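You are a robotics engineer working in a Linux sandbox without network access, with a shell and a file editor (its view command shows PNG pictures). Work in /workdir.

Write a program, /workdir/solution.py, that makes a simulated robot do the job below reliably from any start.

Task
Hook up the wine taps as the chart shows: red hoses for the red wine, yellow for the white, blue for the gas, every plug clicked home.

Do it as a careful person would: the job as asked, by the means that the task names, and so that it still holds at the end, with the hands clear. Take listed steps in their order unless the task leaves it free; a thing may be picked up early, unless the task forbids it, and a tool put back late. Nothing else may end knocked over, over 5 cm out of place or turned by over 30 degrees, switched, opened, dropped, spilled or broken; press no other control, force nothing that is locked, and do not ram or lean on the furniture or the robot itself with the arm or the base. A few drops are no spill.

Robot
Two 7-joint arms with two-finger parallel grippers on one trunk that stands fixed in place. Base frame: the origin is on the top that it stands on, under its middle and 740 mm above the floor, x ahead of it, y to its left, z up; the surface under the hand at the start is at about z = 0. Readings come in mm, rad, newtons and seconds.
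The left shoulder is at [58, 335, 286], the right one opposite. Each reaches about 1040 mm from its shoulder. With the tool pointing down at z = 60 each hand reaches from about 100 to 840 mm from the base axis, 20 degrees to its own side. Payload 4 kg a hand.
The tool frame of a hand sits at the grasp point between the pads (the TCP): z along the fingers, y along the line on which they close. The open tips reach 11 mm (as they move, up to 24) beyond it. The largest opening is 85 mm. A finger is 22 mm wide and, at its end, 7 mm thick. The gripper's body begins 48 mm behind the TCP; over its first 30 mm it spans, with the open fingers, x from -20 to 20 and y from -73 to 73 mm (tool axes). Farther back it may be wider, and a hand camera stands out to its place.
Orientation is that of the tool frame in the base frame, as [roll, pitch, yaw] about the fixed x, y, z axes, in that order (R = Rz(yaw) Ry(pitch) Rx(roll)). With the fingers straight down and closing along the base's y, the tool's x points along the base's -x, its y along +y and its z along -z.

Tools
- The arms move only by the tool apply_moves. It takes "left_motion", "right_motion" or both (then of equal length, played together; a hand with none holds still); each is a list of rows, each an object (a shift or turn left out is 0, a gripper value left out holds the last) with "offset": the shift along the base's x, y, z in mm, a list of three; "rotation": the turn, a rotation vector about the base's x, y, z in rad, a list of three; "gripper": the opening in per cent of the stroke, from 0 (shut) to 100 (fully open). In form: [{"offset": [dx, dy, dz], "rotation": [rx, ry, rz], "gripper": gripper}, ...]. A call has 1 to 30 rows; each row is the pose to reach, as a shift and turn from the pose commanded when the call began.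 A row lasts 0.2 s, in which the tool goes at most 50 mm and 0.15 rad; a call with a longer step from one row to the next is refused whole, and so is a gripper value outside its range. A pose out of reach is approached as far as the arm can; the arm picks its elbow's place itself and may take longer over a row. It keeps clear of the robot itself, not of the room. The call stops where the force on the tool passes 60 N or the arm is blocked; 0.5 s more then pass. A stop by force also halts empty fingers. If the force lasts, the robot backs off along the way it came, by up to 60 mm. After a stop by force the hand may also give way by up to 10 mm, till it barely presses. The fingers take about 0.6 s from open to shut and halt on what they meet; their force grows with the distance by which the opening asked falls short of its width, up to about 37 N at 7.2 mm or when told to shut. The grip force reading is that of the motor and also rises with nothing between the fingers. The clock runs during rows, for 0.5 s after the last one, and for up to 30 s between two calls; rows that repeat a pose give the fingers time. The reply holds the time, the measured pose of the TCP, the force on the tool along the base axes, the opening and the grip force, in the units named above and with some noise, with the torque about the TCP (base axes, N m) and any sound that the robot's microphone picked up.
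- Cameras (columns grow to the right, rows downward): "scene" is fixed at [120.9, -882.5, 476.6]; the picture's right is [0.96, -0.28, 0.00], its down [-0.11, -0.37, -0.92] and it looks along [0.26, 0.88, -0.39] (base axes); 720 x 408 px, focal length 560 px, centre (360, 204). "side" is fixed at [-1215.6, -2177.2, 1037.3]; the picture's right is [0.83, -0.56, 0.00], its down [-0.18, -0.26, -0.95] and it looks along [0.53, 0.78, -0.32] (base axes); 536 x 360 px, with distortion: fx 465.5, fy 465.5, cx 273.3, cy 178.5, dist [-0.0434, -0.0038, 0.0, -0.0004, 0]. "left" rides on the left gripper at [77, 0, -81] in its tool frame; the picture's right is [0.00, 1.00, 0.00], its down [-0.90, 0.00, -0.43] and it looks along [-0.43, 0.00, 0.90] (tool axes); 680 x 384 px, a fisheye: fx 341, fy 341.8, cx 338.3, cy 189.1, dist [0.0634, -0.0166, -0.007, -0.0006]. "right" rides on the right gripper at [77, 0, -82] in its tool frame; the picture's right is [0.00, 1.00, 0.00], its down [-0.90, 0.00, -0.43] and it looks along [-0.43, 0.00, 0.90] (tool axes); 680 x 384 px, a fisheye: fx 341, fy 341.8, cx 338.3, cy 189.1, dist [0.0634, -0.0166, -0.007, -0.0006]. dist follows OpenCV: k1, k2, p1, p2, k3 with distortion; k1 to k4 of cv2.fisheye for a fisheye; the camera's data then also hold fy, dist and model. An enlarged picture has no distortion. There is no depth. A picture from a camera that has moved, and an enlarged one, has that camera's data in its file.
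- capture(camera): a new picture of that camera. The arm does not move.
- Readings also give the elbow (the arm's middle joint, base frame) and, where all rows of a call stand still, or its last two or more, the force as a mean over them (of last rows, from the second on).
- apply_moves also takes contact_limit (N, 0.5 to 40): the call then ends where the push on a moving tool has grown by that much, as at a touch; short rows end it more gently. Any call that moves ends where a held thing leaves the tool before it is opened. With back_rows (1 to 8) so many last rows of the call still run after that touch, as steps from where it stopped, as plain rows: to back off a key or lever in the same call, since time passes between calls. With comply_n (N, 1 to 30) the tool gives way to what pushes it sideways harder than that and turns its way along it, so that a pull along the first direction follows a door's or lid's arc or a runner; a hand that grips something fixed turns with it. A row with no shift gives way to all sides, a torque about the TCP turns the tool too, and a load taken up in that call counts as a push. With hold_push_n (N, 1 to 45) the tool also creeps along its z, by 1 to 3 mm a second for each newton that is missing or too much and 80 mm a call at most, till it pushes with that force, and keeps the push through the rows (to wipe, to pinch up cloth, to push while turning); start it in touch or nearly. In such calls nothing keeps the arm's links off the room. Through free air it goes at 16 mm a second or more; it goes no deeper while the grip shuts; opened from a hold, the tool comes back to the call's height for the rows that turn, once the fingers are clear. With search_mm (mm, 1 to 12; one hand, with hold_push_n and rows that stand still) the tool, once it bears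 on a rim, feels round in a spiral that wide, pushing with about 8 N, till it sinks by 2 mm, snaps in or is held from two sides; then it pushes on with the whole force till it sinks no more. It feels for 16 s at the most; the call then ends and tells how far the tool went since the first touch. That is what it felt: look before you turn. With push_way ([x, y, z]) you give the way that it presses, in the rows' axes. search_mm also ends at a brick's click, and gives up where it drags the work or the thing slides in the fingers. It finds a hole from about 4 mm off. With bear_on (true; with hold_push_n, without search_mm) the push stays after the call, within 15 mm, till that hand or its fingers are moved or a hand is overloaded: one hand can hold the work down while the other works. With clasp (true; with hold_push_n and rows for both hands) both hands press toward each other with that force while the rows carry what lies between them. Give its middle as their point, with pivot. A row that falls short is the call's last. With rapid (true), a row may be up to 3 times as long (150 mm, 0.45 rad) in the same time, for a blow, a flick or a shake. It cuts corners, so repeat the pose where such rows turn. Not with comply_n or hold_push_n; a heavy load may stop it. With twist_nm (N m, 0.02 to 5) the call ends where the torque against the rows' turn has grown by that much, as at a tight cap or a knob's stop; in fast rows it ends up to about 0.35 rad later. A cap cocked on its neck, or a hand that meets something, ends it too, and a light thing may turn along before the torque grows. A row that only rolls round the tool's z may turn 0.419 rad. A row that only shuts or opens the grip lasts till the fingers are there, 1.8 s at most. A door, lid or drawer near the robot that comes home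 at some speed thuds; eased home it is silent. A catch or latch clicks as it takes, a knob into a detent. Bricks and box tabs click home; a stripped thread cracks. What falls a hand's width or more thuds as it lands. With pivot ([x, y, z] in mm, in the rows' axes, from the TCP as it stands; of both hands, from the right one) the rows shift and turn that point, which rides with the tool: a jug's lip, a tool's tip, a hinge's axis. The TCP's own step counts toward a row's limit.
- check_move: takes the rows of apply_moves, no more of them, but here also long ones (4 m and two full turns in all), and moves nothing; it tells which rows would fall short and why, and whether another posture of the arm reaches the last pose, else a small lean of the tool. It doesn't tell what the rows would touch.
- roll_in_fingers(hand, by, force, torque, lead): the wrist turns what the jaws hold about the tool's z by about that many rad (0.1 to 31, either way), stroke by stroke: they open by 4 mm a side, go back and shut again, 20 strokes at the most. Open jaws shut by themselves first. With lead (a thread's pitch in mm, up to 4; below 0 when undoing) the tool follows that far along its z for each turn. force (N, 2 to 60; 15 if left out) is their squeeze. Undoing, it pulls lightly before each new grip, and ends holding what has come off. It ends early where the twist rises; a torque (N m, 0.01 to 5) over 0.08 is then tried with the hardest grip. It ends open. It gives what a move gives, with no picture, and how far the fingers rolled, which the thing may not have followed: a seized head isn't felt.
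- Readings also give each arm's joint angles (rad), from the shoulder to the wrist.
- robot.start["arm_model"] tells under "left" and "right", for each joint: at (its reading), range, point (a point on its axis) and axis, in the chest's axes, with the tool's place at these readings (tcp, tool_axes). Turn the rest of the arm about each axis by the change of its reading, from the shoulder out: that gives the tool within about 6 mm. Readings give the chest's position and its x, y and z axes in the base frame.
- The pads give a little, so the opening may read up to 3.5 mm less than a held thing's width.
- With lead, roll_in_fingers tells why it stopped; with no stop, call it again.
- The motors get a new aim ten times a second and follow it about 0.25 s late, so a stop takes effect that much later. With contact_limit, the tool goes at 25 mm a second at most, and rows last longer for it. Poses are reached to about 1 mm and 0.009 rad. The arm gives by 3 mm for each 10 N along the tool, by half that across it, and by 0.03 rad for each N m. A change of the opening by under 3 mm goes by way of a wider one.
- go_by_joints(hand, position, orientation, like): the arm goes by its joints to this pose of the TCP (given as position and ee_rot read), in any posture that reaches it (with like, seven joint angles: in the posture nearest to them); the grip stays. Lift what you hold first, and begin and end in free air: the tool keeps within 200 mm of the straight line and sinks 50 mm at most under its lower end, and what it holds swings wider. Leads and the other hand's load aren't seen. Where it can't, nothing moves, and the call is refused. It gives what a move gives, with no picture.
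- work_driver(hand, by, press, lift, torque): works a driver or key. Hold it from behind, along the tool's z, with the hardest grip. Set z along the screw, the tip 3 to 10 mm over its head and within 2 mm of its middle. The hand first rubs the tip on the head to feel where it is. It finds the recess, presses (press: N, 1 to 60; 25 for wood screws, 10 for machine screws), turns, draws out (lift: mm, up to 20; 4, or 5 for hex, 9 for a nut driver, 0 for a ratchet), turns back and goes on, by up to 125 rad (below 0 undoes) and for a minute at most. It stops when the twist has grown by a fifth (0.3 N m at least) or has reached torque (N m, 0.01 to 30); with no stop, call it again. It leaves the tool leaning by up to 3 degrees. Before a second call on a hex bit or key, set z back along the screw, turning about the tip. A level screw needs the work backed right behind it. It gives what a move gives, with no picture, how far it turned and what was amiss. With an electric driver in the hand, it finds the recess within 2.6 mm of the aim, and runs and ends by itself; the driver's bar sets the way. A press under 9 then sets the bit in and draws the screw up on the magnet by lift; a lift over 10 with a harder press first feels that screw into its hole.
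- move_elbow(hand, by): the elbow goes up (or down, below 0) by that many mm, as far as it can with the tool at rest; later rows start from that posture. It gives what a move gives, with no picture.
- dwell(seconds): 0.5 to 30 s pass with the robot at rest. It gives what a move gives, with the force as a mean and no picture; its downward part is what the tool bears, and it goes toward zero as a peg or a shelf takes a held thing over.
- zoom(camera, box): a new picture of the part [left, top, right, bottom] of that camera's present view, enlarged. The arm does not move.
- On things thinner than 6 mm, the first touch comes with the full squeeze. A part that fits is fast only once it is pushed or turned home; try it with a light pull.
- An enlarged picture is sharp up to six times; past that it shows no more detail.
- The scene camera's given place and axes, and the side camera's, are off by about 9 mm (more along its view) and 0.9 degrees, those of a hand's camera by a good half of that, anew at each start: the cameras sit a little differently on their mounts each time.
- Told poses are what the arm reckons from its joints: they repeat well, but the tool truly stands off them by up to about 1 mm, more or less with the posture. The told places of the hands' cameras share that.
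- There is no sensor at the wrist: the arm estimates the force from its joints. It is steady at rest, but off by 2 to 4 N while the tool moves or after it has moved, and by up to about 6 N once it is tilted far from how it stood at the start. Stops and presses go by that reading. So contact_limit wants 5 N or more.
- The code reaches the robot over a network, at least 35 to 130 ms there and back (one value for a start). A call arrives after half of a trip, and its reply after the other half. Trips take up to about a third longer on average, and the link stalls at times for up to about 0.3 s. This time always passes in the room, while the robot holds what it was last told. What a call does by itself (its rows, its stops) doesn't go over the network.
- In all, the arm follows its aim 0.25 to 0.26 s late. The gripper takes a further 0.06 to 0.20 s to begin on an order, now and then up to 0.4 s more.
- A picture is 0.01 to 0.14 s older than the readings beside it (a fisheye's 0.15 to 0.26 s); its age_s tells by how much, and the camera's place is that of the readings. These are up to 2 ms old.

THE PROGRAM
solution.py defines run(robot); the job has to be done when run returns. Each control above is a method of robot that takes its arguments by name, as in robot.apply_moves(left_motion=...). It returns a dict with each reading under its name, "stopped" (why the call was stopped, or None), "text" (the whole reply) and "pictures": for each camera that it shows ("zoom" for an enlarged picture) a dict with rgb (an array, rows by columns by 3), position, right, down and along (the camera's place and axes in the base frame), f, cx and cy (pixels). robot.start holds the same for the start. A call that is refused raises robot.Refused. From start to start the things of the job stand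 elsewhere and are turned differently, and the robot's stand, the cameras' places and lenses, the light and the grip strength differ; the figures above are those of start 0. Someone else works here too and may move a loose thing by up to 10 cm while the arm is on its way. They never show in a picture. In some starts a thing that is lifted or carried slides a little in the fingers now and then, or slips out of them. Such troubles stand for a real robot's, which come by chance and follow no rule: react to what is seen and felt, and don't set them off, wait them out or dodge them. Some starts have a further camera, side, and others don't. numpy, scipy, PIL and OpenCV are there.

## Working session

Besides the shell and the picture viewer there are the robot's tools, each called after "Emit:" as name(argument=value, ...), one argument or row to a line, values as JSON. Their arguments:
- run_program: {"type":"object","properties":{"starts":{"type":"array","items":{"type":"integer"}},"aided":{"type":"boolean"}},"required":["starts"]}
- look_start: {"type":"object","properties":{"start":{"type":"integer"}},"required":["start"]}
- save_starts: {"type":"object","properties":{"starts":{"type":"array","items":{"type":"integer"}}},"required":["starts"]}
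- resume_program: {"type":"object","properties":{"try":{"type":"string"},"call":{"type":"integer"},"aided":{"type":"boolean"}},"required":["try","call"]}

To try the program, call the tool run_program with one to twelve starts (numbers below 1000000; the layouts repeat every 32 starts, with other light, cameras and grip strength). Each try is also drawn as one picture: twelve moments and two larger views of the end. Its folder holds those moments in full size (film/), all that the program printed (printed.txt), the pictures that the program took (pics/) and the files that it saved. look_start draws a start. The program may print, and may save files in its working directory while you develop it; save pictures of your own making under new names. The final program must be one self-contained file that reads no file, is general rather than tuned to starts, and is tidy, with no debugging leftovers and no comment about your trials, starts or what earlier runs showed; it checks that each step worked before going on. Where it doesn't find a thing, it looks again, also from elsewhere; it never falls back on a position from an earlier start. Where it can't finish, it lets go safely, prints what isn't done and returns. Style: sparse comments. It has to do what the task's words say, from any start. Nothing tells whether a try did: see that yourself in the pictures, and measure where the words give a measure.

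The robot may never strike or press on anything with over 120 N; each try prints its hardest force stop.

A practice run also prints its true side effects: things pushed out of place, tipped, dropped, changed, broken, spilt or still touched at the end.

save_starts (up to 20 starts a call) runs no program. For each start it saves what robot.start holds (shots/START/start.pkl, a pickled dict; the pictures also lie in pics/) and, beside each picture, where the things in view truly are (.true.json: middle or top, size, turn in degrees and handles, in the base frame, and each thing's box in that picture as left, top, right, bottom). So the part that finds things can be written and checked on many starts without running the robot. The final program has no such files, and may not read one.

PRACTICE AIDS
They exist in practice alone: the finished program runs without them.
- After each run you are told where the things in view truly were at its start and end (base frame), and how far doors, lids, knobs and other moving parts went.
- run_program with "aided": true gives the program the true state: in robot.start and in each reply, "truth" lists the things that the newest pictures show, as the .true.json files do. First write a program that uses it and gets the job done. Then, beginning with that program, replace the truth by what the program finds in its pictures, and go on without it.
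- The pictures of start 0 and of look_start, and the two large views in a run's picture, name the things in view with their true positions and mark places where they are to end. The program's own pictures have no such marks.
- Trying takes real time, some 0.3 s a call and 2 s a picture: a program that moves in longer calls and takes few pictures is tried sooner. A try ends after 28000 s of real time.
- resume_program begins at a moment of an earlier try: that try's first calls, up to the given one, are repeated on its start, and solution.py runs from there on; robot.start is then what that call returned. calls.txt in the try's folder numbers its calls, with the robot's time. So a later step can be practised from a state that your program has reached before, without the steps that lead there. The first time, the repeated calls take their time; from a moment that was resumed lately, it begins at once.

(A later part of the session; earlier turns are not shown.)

```bash
cd /workdir && ls && cat mk.sh && wc -l src/*.py && cat src/a_head.py src/b_geom.py src/c_arms.py
```

```text
__pycache__
cam.py
exp1.py
exp2.py
exp3.py
exp4.py
kin.py
lib0.py
mk.sh
off.py
pics
rings.py
runs
shots
solution.py
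src
src_011
start0
tmp
#!/bin/bash
cd /workdir; cat src/[a-w]_*.py $1 src/harness.py > solution.py; python3 -m py_compile solution.py && wc -l solution.py
   71 src/a_head.py
  100 src/b_geom.py
  116 src/c_arms.py
   72 src/d_view.py
  100 src/e_sockets.py
  232 src/f_plugs.py
  288 src/g_plan.py
  377 src/h_job.py
   52 src/harness.py
   40 src/x_survey.py
 1448 total
"""Hook up the wine taps: read the chart, then pick up each plug and click it into its socket."""
import itertools
from dataclasses import dataclass, replace

import cv2
import numpy as np
from scipy import ndimage
from scipy.optimize import least_squares
from scipy.spatial import KDTree
from scipy.spatial.transform import Rotation as Rot

# Lengths are in mm, headings and tilts in degrees.
COLOURS = ('red', 'yellow', 'blue')
SIDE = {'left': 1, 'right': -1}
UP = np.array([0.0, 0.0, 1.0])

SOCKET_Z, RING_R = 45.0, 13.5
BODY_R, BODY_HALF, CHAMFER = 8.4, 13.0, 0.7
NOSE, TAIL, SEATED = 26.5, 23.5, 13.5  # from the middle of a plug's body to its tip, its hose, its ring
SOCKETS = {'red': 4, 'yellow': 4, 'blue': 2}
HOPELESS = 45.0  # cost of a traced line that is no hose
HOSE_LENGTH = {'red': 370.0, 'yellow': 370.0, 'blue': 410.0}

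SHOULDER = np.array([60.0, 330.0, 285.7])
UPPER_ARM, FOREARM, WRIST = 420.8, 314.3, 309.5
FINGER_HALF, FINGER_REACH, STROKE = 11.0, 23.5, 85.0
BODY_OPENING, HOSE_OPENING = 23.0, 17.0
FREE = 24  # crowding, in square mm, that still lets the fingers down


class Setback(Exception):
    """A step did not work out; the caller looks again and tries anew."""


@dataclass(eq=False)
class Socket:
    colour: str
    centre: np.ndarray
    yaw: float = 0.0
    on_box: bool = False
    partner: 'Socket' = None
    filled: bool = False

    @property
    def axis(self):
        return heading(self.yaw)

    def plug(self, out=0.0, pitch=0.0):
        """The plug as it sits in this socket, or so far out of it and pitched about its tip."""
        tip = self.centre + (NOSE - SEATED - out) * self.axis
        return Plug(self.colour, tip - NOSE * heading(self.yaw, pitch), self.yaw, pitch, socket=self)


@dataclass(eq=False)
class Plug:
    colour: str
    centre: np.ndarray
    yaw: float
    pitch: float = 0.0
    socket: Socket = None
    mate: 'Plug' = None
    hose: np.ndarray = None

    @property
    def axis(self):
        return heading(self.yaw, self.pitch)

    def at(self, along, across=0.0):
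        return (self.centre + np.multiply.outer(along, self.axis)
                + np.multiply.outer(across, heading(self.yaw + 90)))


# ---------------------------------------------------------------- geometry and reach

def heading(yaw, pitch=0.0):
    a, b = np.radians([yaw, pitch])
    return np.array([np.cos(a) * np.cos(b), np.sin(a) * np.cos(b), np.sin(b)])


def wrapped(degrees):
    return (degrees + 180) % 360 - 180


def turn(axis, degrees):
    c, s = np.cos(np.radians(degrees)), np.sin(np.radians(degrees))
    i, j = (axis + 1) % 3, (axis + 2) % 3
    R = np.eye(3)
    R[i, i], R[i, j], R[j, i], R[j, j] = c, -s, s, c
    return R


def tool(yaw=0.0, tilt=0.0, roll=0.0):
    """Fingers down, then swung forward by tilt and rolled about the heading."""
    return turn(2, yaw) @ turn(0, roll) @ turn(1, 180 - tilt)


def pose(x, y, z, yaw=0.0, tilt=0.0, roll=0.0):
    return np.array([x, y, z], float), tool(yaw, tilt, roll)


def shifted(where, by):
    return where[0] + by, where[1]


def route(poses, step, swing=6.5):
    """The poses after the first, filled in with short straight steps."""
    out = []
    for (p0, R0), (p1, R1) in zip(poses, poses[1:]):
        w = cv2.Rodrigues(R1 @ R0.T)[0].ravel()
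        n = int(np.ceil(max(np.linalg.norm(p1 - p0) / step, np.degrees(np.linalg.norm(w)) / swing, 1)))
        out += [(p0 + (p1 - p0) * k / n, cv2.Rodrigues(w * k / n)[0] @ R0) for k in range(1, n + 1)]
    return out


def wrist(hand, where):
    return where[0] - WRIST * where[1][:, 2] - SHOULDER * [1, SIDE[hand], 1]


def within_reach(hand, where):
    return 250 < np.linalg.norm(wrist(hand, where)) < 728


def posture(hand, where, swivel=0.0):
    """Joint angles for a tool pose, with the elbow swivelled from straight up."""
    side, R, w = SIDE[hand], where[1], wrist(hand, where)
    bend = np.arccos(np.clip((w @ w - UPPER_ARM**2 - FOREARM**2) / (2 * UPPER_ARM * FOREARM), -1, 1))
    rise = np.arctan2(FOREARM * np.sin(bend), UPPER_ARM + FOREARM * np.cos(bend))
    azimuth, dip = np.degrees([np.arctan2(w[1], w[0]), np.arctan2(np.hypot(w[0], w[1]), w[2])])
    upper = turn(2, azimuth) @ turn(1, dip) @ turn(2, swivel) @ turn(1, -np.degrees(rise))
    lean = 1.0 if upper[2, 0] <= 0 else -1.0
    q1 = np.arctan2(lean * upper[1, 2], lean * upper[0, 2])
    q2 = lean * np.arccos(np.clip(upper[2, 2], -1, 1))
    q3 = np.arctan2(lean * upper[2, 1], -lean * upper[2, 0])
    M = (upper @ turn(1, np.degrees(bend))).T @ R
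    q5, q6, q7 = np.arctan2(M[1, 2], M[0, 2]), np.arccos(np.clip(M[2, 2], -1, 1)), np.arctan2(-M[2, 1], M[2, 0])
    return np.array([-side * q1, q2, side * q3, bend, side * q5, q6, side * q7])


def strain(hand, poses, swivel=0.0):
    """How near a path comes to the joints' limits: 0 is easy, infinite is out of reach."""
    q = np.array([posture(hand, w, swivel) for w in poses[:1] + route(poses, 60, 12)])
    margin = min((2.47 - q[:, 3].max()) * 1.5, q[:, 3].min() - 0.3, q[:, 5].min() - 0.17,
                 1.98 - q[:, 5].max(), 2.9 - np.abs(q[:, [4, 6]]).max(), 0.95 - np.abs(q[:, 2]).max())
    if margin <= 0 or (len(q) > 1 and np.abs(np.diff(q[:, 6])).max() > 2):
        return np.inf
    return max(0.0, 1 - margin / 0.35) ** 2


def waypoints(hand, start, goal):
    """Poses on the straight way that keep a wide swing by the joints from bulging forward."""
    (p0, R0), (p1, R1) = start, goal
    azimuths = [np.arctan2(*wrist(hand, where)[1::-1]) for where in (start, goal)]
    rolls = [posture(hand, where)[6] for where in (start, goal)]
    lean = Rot.align_vectors(R1[None, :, 2], R0[None, :, 2])[0].as_rotvec()
    for t in np.linspace(0, 1, 2 + int(np.ptp(azimuths) / 0.65))[1:-1]:
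        p, R = p0 + t * (p1 - p0), cv2.Rodrigues(t * lean)[0] @ R0
        roll = np.interp(t, [0, 1], rolls) - posture(hand, (p, R))[6]
        yield p, R @ turn(2, SIDE[hand] * np.degrees(roll))


def hand_outline(opening):
    """Points on the outside of a hand, its camera and its wrist, in the tool frame."""
    blocks = [((-FINGER_HALF, FINGER_HALF), opening / 2 + 7, (FINGER_REACH, FINGER_REACH)),
              ((-FINGER_HALF, FINGER_HALF), opening / 2 + 13, (17, -14)),
              ((-15, 15), opening / 2 + 34, (-18, -30)), ((-20, 20), 72, (-55, -80)),
              ((-54, -30), 16, (-80, -124)), ((65, 98), 20, (-78, -118)), ((40, 80), 55, (-125, -180))]
    points = [(x, y, z) for xs, half, zs in blocks for x in xs for y in (-half, 0, half) for z in zs]
    points += [(r * np.cos(a), r * np.sin(a), z) for r, z in ((38, -97), (38, -170), (45, -240), (55, -320))
               for a in np.arange(8) * np.pi / 4]
    return np.array(points, float)


# ---------------------------------------------------------------- arms

class Arms:
    """Moves to absolute poses and takes pictures with the hands' cameras."""

    def __init__(self, robot):
        self.robot = robot
        self.readings = dict(robot.start)
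        self.aim = {hand: self.pose(hand) for hand in SIDE}
        self.mount = {hand: np.zeros(6) for hand in SIDE}
        self.heard = []
        self.still = False

    def call(self, name, **arguments):
        try:
            reply = getattr(self.robot, name)(**arguments)
        except self.robot.Refused as refusal:
            raise Setback(f'{name} was refused: {refusal}') from None
        if name != 'check_move':
            self.readings.update(reply)
            self.heard += [line for line in reply['text'].splitlines() if line.startswith('heard')]
        return reply

    def pose(self, hand):
        return (np.array(self.readings[hand + '_position'], float),
                Rot.from_euler('xyz', self.readings[hand + '_ee_rot']).as_matrix())

    def width(self, hand):
        return self.readings[hand + '_grip_width']

    def is_upright(self, hand):
        joints = np.array(self.readings[hand + '_joint angles'])
        return np.abs(joints - posture(hand, self.pose(hand)))[3:].max() < 0.6

    def rows(self, hand, poses):
        p0, R0 = self.aim[hand]
        return [{'offset': (p - p0).tolist(), 'rotation': Rot.from_matrix(R @ R0.T).as_rotvec().tolist()}
                for p, R in poses]

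    def play(self, hand, rows, **options):
        self.still = False
        return self.call('apply_moves', **{hand + '_motion': rows}, **options)

    def try_move(self, hand, *poses, step=40.0, opening=None, **options):
        """Go through the poses; returns why the hand did not get there, or None."""
        path = route([self.aim[hand], *poses], step)
        for k in range(0, len(path), 24):
            part = path[k:k + 24]
            rows = self.rows(hand, part)
            if opening is not None:
                rows[0]['gripper'] = min(100.0, 100 * opening / STROKE)
            stopped = self.play(hand, rows, **options)['stopped']
            if stopped or np.linalg.norm(self.pose(hand)[0] - part[-1][0]) > 8:
                self.aim[hand] = self.pose(hand)
                return stopped or 'the arm fell short'
            self.aim[hand] = part[-1]
        return None

    def move(self, hand, *poses, **options):
        stopped = self.try_move(hand, *poses, **options)
        if stopped:
            raise Setback(stopped)

    def settle(self, hand, where, within=0.6):
        """Go to a pose and trim away what the readings say is left over."""
        self.move(hand, where, step=15)
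        for _ in range(3):
            error = where[0] - self.pose(hand)[0]
            if np.linalg.norm(error) < within:
                break
            self.move(hand, shifted(self.aim[hand], 0.8 * error))

    def can_follow(self, hand, poses):
        reply = self.call('check_move', **{hand + '_motion': self.rows(hand, poses)})
        return 'fall short' not in reply['text']

    def swing_to(self, hand, goal, swivel=0.0):
        self.still = False
        for where in [*(w for w in waypoints(hand, self.aim[hand], goal) if within_reach(hand, w)), goal]:
            reply = self.call('go_by_joints', hand=hand, position=where[0].tolist(),
                              orientation=Rot.from_matrix(where[1]).as_euler('xyz').tolist(),
                              like=posture(hand, where, swivel * (where is goal)).tolist())
            arrived = not reply['stopped'] and np.linalg.norm(self.pose(hand)[0] - where[0]) < 8
            self.aim[hand] = where if arrived else self.pose(hand)
            if not arrived:
                raise Setback(reply['stopped'] or 'the arm fell short')

    def grip(self, hand, opening):
        self.play(hand, [{'gripper': min(100.0, 100 * opening / STROKE)}])
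        return self.width(hand)

    def look(self, hand, at=None, span=None):
        """A picture of the hand's camera, or an enlargement span mm wide around a point."""
        if not self.still:
            self.call('dwell', seconds=0.5)
            self.still = True
        if at is None:
            return View(self.call('capture', camera=hand)['pictures'][hand], self.mount[hand])
        view = self.view_from(hand, self.pose(hand))
        size = np.array(view.rgb.shape[1::-1])
        half = np.clip(view.f[0] * span / np.linalg.norm(at - view.p) / 2, 55, size[1] / 2)
        middle = np.clip(view.project(at), half, size - half)
        box = [int(round(v)) for v in (*(middle - half), *(middle + half))]
        return View(self.call('zoom', camera=hand, box=box)['pictures']['zoom'], self.mount[hand])

    def view_from(self, hand, where):
        """The hand's camera as it would stand at a tool pose; only its geometry holds."""
        start = self.robot.start
        picture = dict(start['pictures'][hand])
        R = where[1] @ Rot.from_euler('xyz', start[hand + '_ee_rot']).as_matrix().T
        picture['position'] = where[0] + R @ (np.array(picture['position']) - start[hand + '_position'])
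        for axis in ('right', 'down', 'along'):
            picture[axis] = R @ np.array(picture[axis])
        return View(picture, self.mount[hand])
```

```bash
cd /workdir && cat src/d_view.py src/e_sockets.py
```

```text
# ---------------------------------------------------------------- pictures

class View:
    """A picture with its camera; mount corrects the camera's told place and axes."""

    def __init__(self, picture, mount):
        self.rgb = np.asarray(picture['rgb'])
        self.f = np.array([picture['f'], picture.get('fy', picture['f'])], float)
        self.c = np.array([picture['cx'], picture['cy']], float) - 0.5
        self.k = np.array(picture['dist'], float) if picture.get('model') == 'fisheye' else None
        self.told_p = np.array(picture['position'], float)
        self.told_R = np.column_stack([picture['right'], picture['down'], picture['along']]).astype(float)
        self.remount(mount)

    def remount(self, mount):
        self.p = self.told_p + self.told_R @ mount[:3]
        self.R = self.told_R @ cv2.Rodrigues(np.radians(mount[3:]))[0]

    def bent(self, angle):
        return angle * (1 + angle**2 * np.polyval(self.k[::-1], angle**2))

    def project(self, points):
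        q = (np.asarray(points, float) - self.p) @ self.R
        if self.k is None:
            return q[..., :2] / np.maximum(q[..., 2:], 1.0) * self.f + self.c
        r = np.maximum(np.hypot(q[..., 0], q[..., 1]), 1e-9)
        angle = np.arctan2(r, q[..., 2])
        return q[..., :2] * (np.where(angle < 1.25, self.bent(angle), 9) / r)[..., None] * self.f + self.c

    def ray(self, pixels):
        xy = (np.asarray(pixels, float) - self.c) / self.f
        if self.k is not None:
            r = np.maximum(np.hypot(xy[..., 0], xy[..., 1]), 1e-9)
            angles = np.linspace(0, 1.25, 2000)
            xy = xy * (np.tan(np.interp(r, self.bent(angles), angles)) / r)[..., None]
        return np.concatenate([xy, np.ones_like(xy[..., :1])], -1) @ self.R.T

    def hit(self, pixels, point, normal=UP):
        d = self.ray(pixels)
        return self.p + d * (((point - self.p) @ normal) / (d @ normal))[..., None]

    def pick(self, pixels, image=None):
        pixels = np.asarray(pixels, np.float32)
        return cv2.remap(self.rgb if image is None else image, pixels[..., 0], pixels[..., 1], cv2.INTER_LINEAR)

    def sample(self, points):
        return self.pick(self.project(points))


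def tint(rgb, colour):
    r, g, b = np.moveaxis(np.asarray(rgb, np.float32), -1, 0)
    if colour == 'red':
        return r - np.maximum(g, b) - np.abs(g - b)
    if colour == 'yellow':
        return np.minimum(r, 1.25 * g) - b - 2 * np.maximum(g - r, 0)
    return b - r - np.maximum(g - b, 0)


def painted(rgb, colour, strict=1.0):
    share = {'red': 0.38, 'yellow': 0.52, 'blue': 0.30}[colour] * strict
    return tint(rgb, colour) > share * np.asarray(rgb).max(-1) + 5


def falling_edge(profiles):
    """Where each column of profiles drops most, to a fraction of a row, and how steeply."""
    drop = -np.gradient(ndimage.gaussian_filter1d(np.maximum(profiles, 0), 2.5, axis=0, mode='nearest'), axis=0)
    peak = np.clip(drop.argmax(0), 5, len(drop) - 6)
    near = np.arange(-5, 6)[:, None]
    weight = np.maximum(drop[peak + near, np.arange(drop.shape[1])], 1e-6) ** 2
    return peak + (weight * near).sum(0) / weight.sum(0), drop.max(0)


# ---------------------------------------------------------------- sockets and chart

def circle(radius, count, yaw=0.0):
    a = np.arange(count) * 2 * np.pi / count
    return np.multiply.outer(radius, np.outer(np.cos(a), heading(yaw + 90)) + np.outer(np.sin(a), UP))


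def spot_rings(view, xs, ys):
    """Empty sockets: coloured rings round a dark hole, sought at the sockets' height."""
    x, y = np.meshgrid(xs, ys, indexing='ij')
    grid = np.dstack([x, y, np.full_like(x, SOCKET_Z)])
    hole = view.sample(grid)
    inner = np.array([view.sample(grid + d) for d in circle(9.3, 10)])
    outer = np.array([view.sample(grid + d) for d in circle(18.0, 10)])
    dark = hole.max(-1) < 0.65 * inner.max(-1).mean(0)
    found = []
    for colour in COLOURS:
        ring = tint(inner, colour)
        step = np.minimum(np.sort(ring - tint(outer, colour), 0)[2], np.sort(ring, 0)[2] - tint(hole, colour))
        score = step / (np.abs(ring.mean(0)) + 15) * dark * (painted(inner, colour).sum(0) >= 8)
        score = ndimage.gaussian_filter(np.maximum(score, 0), 0.7)
        peaks = (score > 0.12) & (score == ndimage.maximum_filter(score, 15))
        found += [Socket(colour, centre) for centre in grid[peaks]]
    return found


def fit_ring(view, socket, free_yaw=False):
    """Fit the ring's outer edge; returns the socket so found and the share of the edge that fits."""
    radii = np.arange(8.0, 20.0, 0.1)
    centre, yaw = socket.centre, socket.yaw
    slack = 0.35 + 1.3 * np.linalg.norm(centre - view.p) / view.f[0]
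    for _ in range(3):
        row, _ = falling_edge(tint(view.sample(centre + circle(radii, 90, yaw)), socket.colour))
        pixels = view.project(centre + (radii[0] + 0.1 * row)[:, None] * circle(1.0, 90, yaw))

        def misfit(v):
            middle = np.array([v[0], v[1], SOCKET_Z])
            edge = view.hit(pixels, middle, heading(v[3]))
            return np.append(np.linalg.norm(edge - middle, axis=1) - v[2],
                             (v[3] - socket.yaw) * (0.01 if free_yaw else 3.0))

        fit = least_squares(misfit, [*centre[:2], RING_R, yaw], loss='cauchy', f_scale=0.4 * slack)
        centre, yaw = np.array([*fit.x[:2], SOCKET_Z]), fit.x[3]
    share = (np.abs(fit.fun[:-1]) < slack).mean() if abs(fit.x[2] - RING_R) < 1.8 else 0.0
    return Socket(socket.colour, centre, yaw), share


def sight_rings(view):
    spots = spot_rings(view, np.arange(280.0, 540.0, 2), view.p[1] + np.arange(-300, 300, 1.5))
    fits = [fit_ring(view, spot) for spot in spots]
    return [(view, ring.colour, view.project(ring.centre)) for ring, share in fits if share > 0.8]


def adjust(sightings):
    """Solve for the camera's mount and the sockets' places from many sightings of their rings."""
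    sockets, index = [], []
    for view, colour, pixel in sightings:
        centre = view.hit(pixel, SOCKET_Z * UP)
        same = [k for k, s in enumerate(sockets) if s.colour == colour and np.linalg.norm(s.centre - centre) < 45]
        if not same:
            sockets.append(Socket(colour, centre))
        index.append(same[0] if same else len(sockets) - 1)
    views = {view for view, _, _ in sightings}

    def misfit(v):
        for view in views:
            view.remount(v[:6])
        places = np.column_stack([v[6:].reshape(-1, 2), np.full(len(sockets), SOCKET_Z)])
        errors = [view.project(places[k]) - pixel for (view, _, pixel), k in zip(sightings, index)]
        return np.concatenate([*errors, v[:3] * 0.03, v[3:6] * 0.5])

    guess = np.concatenate([np.zeros(6), *(s.centre[:2] for s in sockets)])
    fit = least_squares(misfit, guess, loss='soft_l1', f_scale=0.6)
    error = np.median(np.abs(misfit(fit.x)[:-6]))
    for socket, place in zip(sockets, fit.x[6:].reshape(-1, 2)):
        socket.centre = np.array([*place, SOCKET_Z])
    return fit.x[:6], sorted(sockets, key=lambda s: -s.centre[1]), error


def read_chart(view, colours):
    """The pairs of places that the chart's lines join, counted from the left, or None."""
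    paper = ndimage.median_filter(view.rgb[::4, ::4], (9, 9, 1)).astype(np.float32)
    bright = paper.min(-1) > 0.55 * np.percentile(paper.min(-1), 95)
    on_paper = cv2.resize(bright.astype(np.uint8), view.rgb.shape[1::-1]) > 0
    ends = []
    for colour in COLOURS:
        ink = ndimage.binary_opening(painted(view.rgb, colour) & on_paper)
        labels, count = ndimage.label(ndimage.distance_transform_edt(~ink) < 14)
        for label in range(1, count + 1):
            rows, columns = np.nonzero(ink & (labels == label))
            if np.ptp(columns) > 45 and np.ptp(rows) > 20 and len(rows) < 0.45 * np.ptp(columns) * np.ptp(rows):
                middle = (columns.min() + columns.max()) / 2
                for leg in (columns < middle, columns >= middle):
                    ends.append((-columns[leg][rows[leg].argmax()], colour, label))
    lines = [end[1:] for end in sorted(ends)]
    if [colour for colour, _ in lines] != colours:
        return None
    return [(i, j) for i, j in itertools.combinations(range(len(lines)), 2) if lines[i] == lines[j]]
```

```bash
cd /workdir && cat src/f_plugs.py
```

```text
# ---------------------------------------------------------------- plugs and hoses

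def patch(*ranges):
    return np.array(list(itertools.product(*ranges)), float)


class Top:
    """A picture laid flat on the table, a cell to the mm."""

    def __init__(self, view, middle, half):
        self.view = view
        self.corner = np.asarray(middle[:2]) - half
        cells = np.moveaxis(np.mgrid[:2 * half[0], :2 * half[1]], 0, -1) + self.corner
        pixels = view.project(np.dstack([cells, np.full(cells.shape[:2], BODY_R)]))
        self.unseen = ((pixels < 1) | (pixels > np.array(view.rgb.shape[1::-1]) - 2)).any(-1)
        self.unseen[[0, -1]] = self.unseen[:, [0, -1]] = True
        rgb = view.pick(pixels, cv2.GaussianBlur(view.rgb, (0, 0), 0.6))
        self.paint = {colour: painted(rgb, colour) & ~self.unseen for colour in COLOURS}
        self.any_paint = np.any(list(self.paint.values()), 0)
        self.depth = {colour: ndimage.distance_transform_edt(own) - ndimage.distance_transform_edt(~own)
                      for colour, own in self.paint.items()}
        self.hidden = {colour: self.unseen | ndimage.binary_dilation(self.any_paint & ~own, iterations=2)
                       for colour, own in self.paint.items()}

    def read(self, image, points):
        cell = np.clip(np.rint(points[..., :2] - self.corner).astype(int), 0, np.array(image.shape) - 1)
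        return image[cell[..., 0], cell[..., 1]]

    def flat(self, points):
        eye, points = self.view.p, np.asarray(points)
        return eye[:2] + (points[..., :2] - eye[:2]) * (eye[2] - BODY_R) / (eye[2] - points[..., 2:])

    def raised(self, cells, z):
        eye = self.view.p
        return eye + (np.insert(cells, 2, BODY_R, -1) - eye) * (eye[2] - z) / (eye[2] - BODY_R)

    def plugs(self, colour):
        """Thick bodies of a colour with a bare nose ahead and a bare ferrule and hose behind."""
        own = self.paint[colour]
        covered = np.where(own, 1.0, 0.6 * ndimage.binary_closing(self.any_paint, iterations=2))
        hose = np.maximum(ndimage.binary_dilation(own), 0.5 * (self.any_paint | self.unseen))
        share = ndimage.uniform_filter(own.astype(np.float32), 15)
        places = np.argwhere((share > 0.5) & (ndimage.uniform_filter(own.astype(np.float32), 45) < 0.7))
        places = places[places.sum(1) % 2 == 0] + self.corner
        parts = [(1.6, covered, patch(np.linspace(-11, 11, 7), np.linspace(-6.5, 6.5, 4))),
                 (-0.5, own, patch(np.linspace(-11, 11, 4), (-12, 12))),
                 (-0.5, own, patch((17, 21), (-6, -2, 2, 6))),
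                 (-0.5, own, patch((-17, -20), (-6, -2, 2, 6))),
                 (0.5, hose, patch(np.linspace(-27, -45, 7), (0,)))]
        yaws = np.arange(-180, 180, 4.0)
        scores = np.zeros((len(places), len(yaws)))
        for k, yaw in enumerate(yaws):
            for weight, image, spots in parts:
                scores[:, k] += weight * self.read(image, places[:, None] + spots @ turn(2, yaw)[:2, :2].T).mean(1)
        found = []
        while scores.size and scores.max() > 1.55:
            i, k = np.unravel_index(scores.argmax(), scores.shape)
            distance = np.linalg.norm(places - places[i], axis=1)
            alike = (scores > scores[i, k] - 0.08) & (distance < 6)[:, None] & (abs(wrapped(yaws - yaws[k])) < 25)
            rows, columns = np.nonzero(alike)
            yaw = wrapped(yaws[k] + wrapped(yaws[columns] - yaws[k]).mean())
            found.append((scores[i, k], Plug(colour, np.append(places[rows].mean(0), BODY_R), yaw)))
            scores[distance < 14] = 0
        return found

    def trace(self, plug, others):
        """Follow the hose back from a plug: the cost and the line of the best way to each other plug."""
        depth = self.depth[plug.colour]
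        miss = np.where(depth > 0, 0.4 * np.maximum(1 - depth / 2.5, 0), np.where(self.hidden[plug.colour], 0.4, 1.5))
        bends = np.array([-20, -11, -4, 0, 4, 11, 20])
        tails = [self.flat(other.at(-TAIL)) for other in others]
        yaws = plug.yaw + 180 + np.tile([-10.0, 0, 10], 3)
        lines = self.flat(plug.at(np.full(9, -TAIL), np.repeat([-2.0, 0, 2], 3)))[:, None]
        costs, best = np.zeros(9), {}
        for step in range(1, 115):
            parent = np.repeat(np.arange(len(costs)), len(bends))
            bend = np.tile(bends, len(costs))
            yaws = yaws[parent] + bend
            tips = lines[parent, -1] + 5 * np.column_stack([np.cos(np.radians(yaws)), np.sin(np.radians(yaws))])
            costs = costs[parent] + self.read(miss, tips) + (bend / 22) ** 2
            order = np.argsort(costs)
            key = np.rint(np.column_stack([tips / 2, yaws / 7])[order]) @ [1e6, 1e3, 1]
            keep = order[np.sort(np.unique(key, return_index=True)[1])[:500]]
            yaws, costs = yaws[keep], costs[keep]
            lines = np.concatenate([lines[parent[keep]], tips[keep, None]], 1)
            for other, tail in zip(others, tails):
                there = (np.linalg.norm(lines[:, -1] - tail, axis=1) < 6) & (abs(wrapped(yaws - other.yaw)) < 30)
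                if there.any():
                    k = there.argmax()
                    length = HOSE_LENGTH[plug.colour] + (plug.centre[2] + other.centre[2]) / 3
                    cost = costs[k] + max(0, abs(5 * step - length) - 22) / 5
                    if other not in best or cost < best[other][0]:
                        best[other] = cost, lines[k]
        return best


def relief(top, others, colour):
    """Points on all that a picture shows in a colour, each at the height at which the other pictures agree."""
    heights = np.arange(4.0, 50, 2)
    cells = np.argwhere(top.paint[colour][::2, ::2]) * 2 + top.corner
    points = np.array([top.raised(cells, z) for z in heights])
    cost = np.zeros(points.shape[:2])
    for other in others:
        flat = other.flat(points)
        unlike = np.minimum(abs(other.read(other.depth[colour], flat) - top.read(top.depth[colour], cells)), 5)
        cost += np.where(other.read(other.hidden[colour], flat), 2.0, unlike)
    near = KDTree(cells).query(cells, 25, distance_upper_bound=9)[1]
    pooled = np.pad(cost, ((0, 0), (0, 1)))[:, near].sum(2) / (near < len(cells)).sum(1)
    return points[(pooled + 0.012 * heights[:, None]).argmin(0), np.arange(len(cells))]


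def pair_up(tops, ends, all_seen):
    """Tell which of the plugs of one colour share a hose."""
    ways = {}
    for plug in ends:
        for top in tops:
            if abs(plug.centre[1] - top.view.p[1]) < 280:
                for other, way in top.trace(plug, [end for end in ends if end is not plug]).items():
                    if way[0] < ways.get((plug, other), (HOPELESS,))[0]:
                        ways[plug, other], ways[other, plug] = way, (way[0], way[1][::-1])

    def pairs(order):
        return list(zip(order[::2], order[1::2]))

    best = min(itertools.permutations(ends), key=lambda o: sum(ways.get(p, (HOPELESS,))[0] for p in pairs(o)))
    untraced = [pair for pair in pairs(best) if pair not in ways]
    for a, b in pairs(best):
        if (a, b) in ways:
            a.mate, b.mate, a.hose, b.hose = b, a, ways[a, b][1], ways[b, a][1]
        elif len(untraced) == 1 and all_seen:
            a.mate, b.mate = b, a
    dbg(ends and ends[0].colour, ' '.join(f'{p.centre.round()}{p.yaw:.0f}' for p in ends), ' '.join(f"{ends.index(a)}-{ends.index(b)}:{v[0]:.0f},{5*len(v[1])}{'*' if a.mate is b else ''}" for (a,b),v in ways.items() if ends.index(a)<ends.index(b))) if ends else 0


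def is_left_end(plug):
    """Whether the plug lies left of its mate once both point ahead and the hose is a plain U."""
    if plug.hose is None:
        return plug.centre[1] > plug.mate.centre[1]
    dx, dy = np.diff(plug.hose, axis=0).T
    course = np.degrees(np.unwrap(np.arctan2(dy, dx)))
    return course[-1] - course[0] + plug.yaw - plug.mate.yaw > 0


def rims(plug):
    a = np.arange(48) * np.pi / 24
    side = heading(plug.yaw + 90)
    rim = np.outer(np.cos(a), side) + np.outer(np.sin(a), np.cross(plug.axis, side))
    return np.concatenate([plug.at(end * (BODY_HALF - short)) + (BODY_R - CHAMFER + short) * rim
                           for end in (-1, 1) for short in (0, CHAMFER)])


def outline_edges(view, plug, reach):
    """Where the plug's colour ends, sought across the outline that its body should have."""
    hull = cv2.convexHull(view.project(rims(plug)).astype(np.float32))[:, 0]
    hull = np.vstack([hull, hull[:1]])
    arc = np.append(0, np.cumsum(np.linalg.norm(np.diff(hull, axis=0), axis=1)))
    points = np.column_stack([np.interp(np.linspace(0, arc[-1], 90, False), arc, c) for c in hull.T])
    normals = (np.roll(points, -1, 0) - np.roll(points, 1, 0))[:, ::-1] * [1, -1]
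    normals /= np.linalg.norm(normals, axis=1)[:, None]
    normals *= np.sign(((points - points.mean(0)) * normals).sum())
    scale = view.f[0] / np.linalg.norm(plug.centre - view.p)
    steps = np.arange(-reach, reach, 0.1) * scale
    rgb = view.pick(points + steps[:, None, None] * normals)
    row, steep = falling_edge(tint(rgb, plug.colour) / (rgb.max(-1) + 25.0))
    edges = points + np.interp(row, np.arange(len(steps)), steps)[:, None] * normals
    ferrule = view.project(plug.at(np.linspace(-TAIL, -BODY_HALF, 6)))
    bare = np.linalg.norm(points[:, None] - ferrule, axis=2).min(1) > 6 * scale
    return edges[bare & (steep > 0.3 * np.percentile(steep, 75))], scale


def fit_outline(views, plug, free, stages):
    """Fit the first so many of x, y, yaw, z and pitch; returns the plug and the share of its outline that fits."""
    ways = np.column_stack([f(np.arange(120) * np.pi / 60) for f in (np.cos, np.sin)])

    def placed(v):
        dx, dy, yaw, dz, pitch = np.append(v, np.zeros(5 - free))
        return replace(plug, centre=plug.centre + [dx, dy, dz], yaw=plug.yaw + yaw, pitch=plug.pitch + pitch)

    def misfit(v):
        gaps = [(edges @ ways.T - (view.project(rims(placed(v))) @ ways.T).max(0)).max(1) / scale
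                for view, (edges, scale) in zip(views, sights)]
        return np.concatenate([*gaps, 0.03 * v])

    v = np.zeros(free)
    for reach, slack in stages:
        sights = [outline_edges(view, placed(v), reach) for view in views]
        fit = least_squares(misfit, v + 0.01, loss='cauchy', f_scale=slack, max_nfev=25)
        v = fit.x
    return placed(v), (np.abs(fit.fun[:-free]) < 0.5).sum() / (80 * len(views))


def fit_level(views, plug):
    return fit_outline(views, plug, 3, ((7.0, 1.5), (3.5, 0.5), (2.0, 0.25)))


def fit_plug(views, plug):
    """The plug's pose from two close pictures; it may lie on the table, tip forward or rest on something."""
    best = None, 0.0
    for z in sorted((BODY_R, 17.0, 26.0, 35.0, 44.0), key=lambda z: abs(z - plug.centre[2])):
        guess = replace(plug, centre=views[0].hit(views[0].project(plug.centre), z * UP))
        found, share = fit_outline(views, fit_level(views, guess)[0], 5, ((3.5, 0.5), (2.0, 0.25)))
        if found.centre[2] < BODY_R + 2 and found.pitch < 4:
            dip = max(0.0, -found.pitch)
            centre = np.append(found.centre[:2], BODY_R + BODY_HALF * np.radians(dip))
            found, share = fit_level(views, replace(found, centre=centre, pitch=-dip))
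        if share > best[1] and found.centre[2] > BODY_R - 3:
            best = found, share
        if best[1] > 0.65:
            break
    return best


def hose_offset(view, colour, spot, across):
    """How far to the side of a spot the nearest hose lies."""
    steps = np.arange(-14, 14, 0.25)
    points = np.append(spot[:2], 4.0) + np.multiply.outer(steps, across)
    labels, count = ndimage.label(painted(view.sample(points[None]), colour)[0])
    middles = [steps[labels == k].mean() for k in range(1, count + 1) if 14 < (labels == k).sum() < 40]
    if not middles:
        raise Setback('the hose is not where it was')
    return min(middles, key=abs) * across


def sticks_out(view, socket):
    """How far a plug stands out of its socket, by its bare ferrule, or None if no plug shows there."""
    along, across = np.meshgrid(np.arange(-4.0, -42, -0.25), np.arange(-1.0, 2), indexing='ij')
    own = painted(view.sample(socket.plug().at(along, across) + 4.5 * UP), socket.colour, 0.8).mean(1) > 0.5
    rear = np.argmin(own)
    if rear < 12 or own[rear + 8:rear + 28].mean() > 0.3 or own[rear + 52:rear + 68].sum() < 8:
        return None
    return -along[rear, 0] - BODY_HALF
```

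```bash
cd /workdir && cat src/g_plan.py
```

```text
# ---------------------------------------------------------------- planning

def frame(plug, roll=0.0):
    return turn(2, plug.yaw) @ turn(1, -plug.pitch) @ turn(0, roll)


def tip_depth(tilt):
    return FINGER_HALF * abs(np.sin(np.radians(tilt))) + FINGER_REACH * np.cos(np.radians(tilt))


def grasp_pose(plug, tilt):
    """Pads on the plug's body, short of its front end and just clear of the table."""
    ahead = FINGER_HALF * np.cos(np.radians(tilt)) + FINGER_REACH * np.sin(np.radians(tilt))
    offset = [BODY_HALF - 3 - ahead, 0, tip_depth(tilt) + 1.5 - BODY_R]
    return plug.centre + frame(plug) @ offset, frame(plug) @ turn(1, 180 - tilt)


def pinch_pose(point, yaw, tilt):
    back = FINGER_REACH * np.sin(np.radians(tilt)) * heading(yaw)
    return np.append(point[:2], tip_depth(tilt) + 0.7) - back, tool(yaw, tilt)


def park_pose(hand):
    p, R = pose(380, 330 * SIDE[hand], 650, 0, 45)
    return p, R @ turn(2, -50 * SIDE[hand])


class Hold:
    """How a plug sits in the hand."""

    def __init__(self, where, plug):
        self.offset = where[1].T @ (plug.centre - where[0])
        self.axes = where[1].T @ frame(plug)

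    def pose(self, plug, roll=0.0):
        R = frame(plug, roll) @ self.axes.T
        return plug.centre - R @ self.offset, R


@dataclass
class Way:
    hand: str
    tilt: float
    roll: float
    swivel: float
    path: list
    cost: float


class Bench:
    """The sockets, what stands behind them and what lies before them."""

    def __init__(self, sockets):
        self.sockets = sockets
        self.face = np.median([s.centre[0] for s in sockets])
        self.loose = []
        self.clutter = {}

    def survey(self, tops):
        """Find the loose plugs, which of them share a hose, and all that lies or hangs in the way."""
        eyes = np.array([top.view.p[1] for top in tops])
        self.loose = []
        for colour in COLOURS:
            clouds = [relief(top, [other for other in tops if other is not top], colour) for top in tops]
            points = np.concatenate([c[abs(c[:, 1:2] - eyes).argmin(1) == k] for k, c in enumerate(clouds)])
            self.clutter[colour] = points[points[:, 0] < self.face - 15]
            seen = [sight for top, cloud in zip(tops, clouds) for sight in self.sight_plugs(top, cloud, colour)]
            sockets = [s for s in self.sockets if s.colour == colour and not (s.filled and s.partner.filled)]
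            ends = [s.plug() for s in sockets if s.filled]
            for _, plug in sorted(seen, key=lambda sight: -sight[0]):
                if len(ends) < len(sockets) and all(np.linalg.norm(plug.centre - end.centre) > 15 for end in ends):
                    ends.append(plug)
                    self.loose.append(plug)
            pair_up(tops, ends, len(ends) == len(sockets))

    def sight_plugs(self, top, cloud, colour):
        seated = [top.flat(s.plug().centre) for s in self.sockets if s.filled and s.colour == colour]
        for score, plug in top.plugs(colour):
            cell = plug.centre[:2]
            z = np.median(cloud[np.argsort(distances(top.flat(cloud), cell[None]))[:30], 2])
            if z > 22:
                plug.centre = top.raised(cell, z - 2)
            if not (self.solid(np.linspace(plug.centre, top.view.p, 80), -4).any()
                    or any(np.linalg.norm(place - cell) < 13 for place in seated)):
                yield score - abs(cell[1] - top.view.p[1]) / 1000, plug

    def solid(self, points, margin=0.0):
        x, y, z = np.asarray(points).T
        inside = (x > self.face + 45 - margin) & (z < 430)
        for socket in self.sockets:
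            half, height = (52, 222) if socket.on_box else (34, 92)
            inside |= ((x > socket.centre[0] - margin) & (abs(y - socket.centre[1]) < half + 2 * margin)
                       & (z < height + 2 * margin))
        return inside

    def is_clear(self, poses):
        points = np.concatenate([p + hand_outline(BODY_OPENING) @ R.T for p, R in poses])
        low = points[points[:, 2] < SOCKET_Z + BODY_R + 3]
        for socket in self.sockets:
            if socket.filled and (abs(low[:, :2] - socket.centre[:2]) < [55, 14]).all(1).any():
                return False
        columns = np.hypot(points[:, 0] - SHOULDER[0], abs(points[:, 1]) - SHOULDER[1]) < 82
        return not (self.solid(points, 2.0) | columns & (points[:, 2] < SHOULDER[2] + 90)).any()

    def perch(self, hand, where):
        x, y, _ = where[0]
        y = SIDE[hand] * max(SIDE[hand] * y, -170)
        return np.array([np.clip(x, 220, self.face - 110), y, 300.0]), where[1]

    def approach(self, hand, grasp):
        perch, low = self.perch(hand, grasp), shifted(grasp, 55 * UP)
        toward = perch[0] - low[0]
        return [perch, shifted(low, 90 * toward / np.linalg.norm(toward)), low, grasp]

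    def lift(self, grasp, aside):
        out = shifted(grasp, aside)
        back = min(0.0, self.face - 75 - out[0][0])
        return [shifted(grasp, 9 * UP), shifted(out, 10 * UP), shifted(out, [back / 5, 0, 25]),
                shifted(out, [back, 0, 62])]

    def lookout(self, hold, socket, roll):
        """Where the carry ends; at a box, where neither plug nor hose hides the socket."""
        aside = 25 * np.sign(socket.centre[1] - socket.partner.centre[1])
        return shifted(hold.pose(socket.plug(30), roll), [0, aside, 75] if socket.on_box else 25 * UP)

    def easiest(self, path_for, options, active, count=1):
        """The least strained ways among options of (cost, tilt, roll); path_for gives their poses."""
        options = [(cost + abs(swivel) / 60 + 0.25 * (hand != active), hand, tilt, roll, swivel)
                   for cost, tilt, roll in options for hand in SIDE for swivel in (0, 20, -20)]
        ways, paths = [], {}
        for cost, hand, tilt, roll, swivel in sorted(options):
            if len(ways) == count and cost > ways[-1].cost:
                break
            if (hand, tilt, roll) not in paths:
                path = path_for(hand, tilt, roll)
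                reached = all(within_reach(hand, where) for where in path)
                paths[hand, tilt, roll] = path if reached and self.is_clear(route(path[1:], 40, 20)) else None
            if paths[hand, tilt, roll]:
                cost += strain(hand, paths[hand, tilt, roll], swivel)
                if cost < np.inf:
                    ways.append(Way(hand, tilt, roll, swivel, paths[hand, tilt, roll], cost))
                    ways = sorted(ways, key=lambda way: way.cost)[:count]
        return ways

    def ways_to_connect(self, plug, socket, aside, active, count=1):
        def path_for(hand, tilt, roll):
            grasp = grasp_pose(plug, tilt)
            hold = Hold(grasp, plug)
            return [*self.approach(hand, grasp), *self.lift(grasp, aside), self.lookout(hold, socket, roll),
                    hold.pose(socket.plug(30), roll), hold.pose(socket.plug(), roll)]

        best_tilt = 27 if socket.on_box else 17
        options = [(abs(tilt - best_tilt) / 40 + abs(roll) / 40, tilt, roll)
                   for tilt in range(0, 36, 5) for roll in (0, 15, -15, 30, -30)]
        return self.easiest(path_for, options, active, count)

    def obstacles(self, plug, whole_hose=False):
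        """The points of all that lies round a plug, less itself and the start or the whole of its hose."""
        own = self.clutter[plug.colour]
        hose = hose_line(plug) if whole_hose else plug.at(-TAIL - np.arange(0.0, 20, 5))
        itself = (distances(own, plug.at(np.arange(-9.0, 10, 3))) < 13) | (distances(own, hose[:40]) < 8)
        metal = patch([-23, -21, -19, -17, -15, 15, 17, 19, 21, 23, 25], (-2, 0, 2)).T
        points = np.concatenate([own[~itself | (own[:, 2] > plug.centre[2] + 15)],
                                 *(self.clutter[colour] for colour in COLOURS if colour != plug.colour),
                                 *(other.at(*metal) for other in self.loose if other is not plug)])
        return points[distances(points, plug.centre[None]) < 260]

    def side_step(self, plug, points):
        """From how far aside the fingers must come to push away hoses that hang over a plug; None if they can't."""
        if crowding(points, plug.centre, plug.yaw, BODY_OPENING) <= FREE:
            return np.zeros(3)
        low = points[points[:, 2] < plug.centre[2] + 17]
        if crowding(low, plug.centre, plug.yaw, BODY_OPENING) > FREE or plug.centre[0] > self.face - 52:
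            return None
        for step in sorted(patch((-24, -12, 0), np.arange(-56, 57, 4)), key=np.linalg.norm):
            aside = turn(2, plug.yaw) @ np.append(step, 0)
            if crowding(points, plug.centre + aside + 18 * UP, plug.yaw, BODY_OPENING + 10) <= FREE / 2:
                return aside
        return None

    def choices(self):
        """The plugs that may go in now, each with its socket."""
        for colour in COLOURS:
            plugs = [p for p in self.loose if p.colour == colour]
            empty = [s for s in self.sockets if s.colour == colour and not s.filled]
            if any(s.partner.filled for s in empty):
                yield from ((p, p.mate.socket.partner) for p in plugs if p.mate and p.mate.socket)
                continue
            lefts = [s for s in empty if s.centre[1] > s.partner.centre[1]]
            for plug in plugs if lefts else []:
                middle = (plug.centre[1] + (plug.mate or plug).centre[1]) / 2
                left = lefts[0 if middle >= np.mean([p.centre[1] for p in plugs]) else -1]
                nearer = abs(plug.centre[1] - left.centre[1]) < abs(plug.centre[1] - left.partner.centre[1])
                yield plug, left if (is_left_end(plug) if plug.mate else nearer) else left.partner

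    def hindrance(self, plug, socket):
        """How much a new hose would cover other plugs, and its free end fall under hoses that are in."""
        if socket.partner.filled:
            return 0.0
        start, span = socket.centre[1], socket.partner.centre[1] - socket.centre[1]
        t = np.linspace(0, np.pi, 80)
        arch = np.column_stack([self.face - 15 - 152 * np.sin(t) ** 0.7, start + span * (1 - np.cos(t)) / 2])
        gaps = np.array([distances(p.centre[None], arch)[0] for p in self.loose if p not in (plug, plug.mate)])
        filled = [s for s in self.sockets if s.filled]
        later = [s for s in self.sockets if not (s.filled or s.partner.filled or socket in (s, s.partner))]
        then = filled + [socket, socket.partner]
        return (45 * np.exp(-(gaps / 34) ** 2).sum() + 60 * landing_risk(socket, filled)
                + 30 * sum(min(landing_risk(s, then), landing_risk(s.partner, then)) for s in later))

    def shifts(self, plug, socket, active):
        """Ways to take the plug by its body or its hose and lay it where it is easy to pick up."""
        others, line = self.obstacles(plug, whole_hose=True), hose_line(plug)
        own = self.clutter[plug.colour]
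        spots = [(crowding(self.obstacles(plug), plug.centre, plug.yaw, BODY_OPENING), 0, plug.centre, plug.yaw)]
        for k in range(1, min(len(line) - 1, 34)):
            dx, dy = line[k - 1] - line[k + 1]
            spot, yaw = np.append(line[k], BODY_R), np.degrees(np.arctan2(dy, dx))
            if (own[distances(own, spot[None]) < 7, 2] < 14).sum() > 5:
                spots.append((crowding(others, spot, yaw, HOSE_OPENING), TAIL + 5 * k, spot, yaw))
        for crowded, arc, spot, yaw in sorted(spots, key=lambda spot: spot[0] + spot[1] / 4):
            for goal in self.resting_places(plug, socket, others, arc, spot, yaw, active) if crowded <= 60 else []:
                def path_for(hand, tilt, roll):
                    grasp = pinch_pose(spot, yaw, tilt) if arc else grasp_pose(plug, tilt)
                    laid = Hold(grasp, plug).pose(goal)
                    if arc:
                        laid[0][2] = grasp[0][2]
                    return [*self.approach(hand, grasp), shifted(grasp, 9 * UP), shifted(laid, 9 * UP),
                            shifted(laid, 2 * UP)]

                options = [(abs(tilt) / 40, tilt, 0) for tilt in range(-20, 31, 10)]
                ways = self.easiest(path_for, options, active, 3)
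                if ways:
                    yield spot if arc else None, ways
                if ways or not self.easiest(lambda *way: path_for(*way)[:4], options, active):
                    break

    def resting_places(self, plug, socket, others, arc, spot, yaw, active):
        """The best places that the plug can be drawn to when held at a spot arc mm along its hose."""
        swing = -np.clip(plug.yaw, *np.array([-1, 1]) * max(0.0, 120 - 2 * arc))
        raised = others[others[:, 2] > 11]
        places = []
        for step in patch(np.arange(-132, 133, 12), np.arange(-132, 133, 12), [0]):
            centre = (spot + step + turn(2, swing) @ (plug.centre - spot)) * [1, 1, 0] + BODY_R * UP
            moved = centre - plug.centre
            if not (210 < centre[0] < self.face - 50 and np.linalg.norm(moved[:2]) > 20
                    and self.sockets[-1].centre[1] - 30 < centre[1] < self.sockets[0].centre[1] + 30):
                continue
            if arc and moved @ plug.axis > min(0, 35 - arc) / 2:
                continue
            if plug.mate and plug.mate.socket:
                span = np.linalg.norm(spot + step - plug.mate.at(-TAIL))
                if span > HOSE_LENGTH[plug.colour] - max(0, arc - TAIL) - 60:
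                    continue
            crowded = crowding(others, centre, plug.yaw + swing, BODY_OPENING + 14)
            places.append([crowded / 4 + np.linalg.norm(step) / 2 + np.linalg.norm(centre - socket.centre) / 8,
                           step, Plug(plug.colour, centre, plug.yaw + swing)])
        places = sorted(places, key=lambda place: place[0])[:60]
        for place in places:
            place[0] += max(crowding(raised, spot + t * place[1], yaw + t * swing, 10)
                            for t in np.linspace(0.1, 1, 10)) / 3
        goals = [goal for _, _, goal in sorted(places, key=lambda place: place[0])[:12]]
        return itertools.islice((g for g in goals if self.ways_to_connect(g, socket, np.zeros(3), active)), 3)


def landing_risk(socket, filled):
    """With one end in, a hose springs open and its other end falls most of the way to its own socket."""
    y = 0.25 * socket.centre[1] + 0.75 * socket.partner.centre[1]
    return sum(np.exp(-((y - other.centre[1]) / 50) ** 2) for other in filled)


def distances(points, line):
    return np.linalg.norm(points[:, None, :2] - line[:, :2], axis=2).min(1)


def hose_line(plug):
    return plug.at(-TAIL - np.arange(0.0, 25, 5))[:, :2] if plug.hose is None else plug.hose


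def crowding(points, centre, yaw, opening):
    """How much of other things there is where the fingers come down, which widen toward the hand."""
    along, across = ((points[:, :2] - centre[:2]) @ turn(2, yaw)[:2, :2]).T
    z = points[:, 2] - centre[2] + BODY_R
    half = opening / 2 + np.interp(z, [4, 12, 20, 36, 44], [7, 9, 14, 16, 28])
    under = (-13 - 0.35 * z < along) & (along < 12) & (abs(across) < half)
    on_nose = (12 <= along) & (along < NOSE) & (abs(across) < 5) & (opening >= BODY_OPENING)
    return 4 * ((under | on_nose) & (z > -4)).sum()
```

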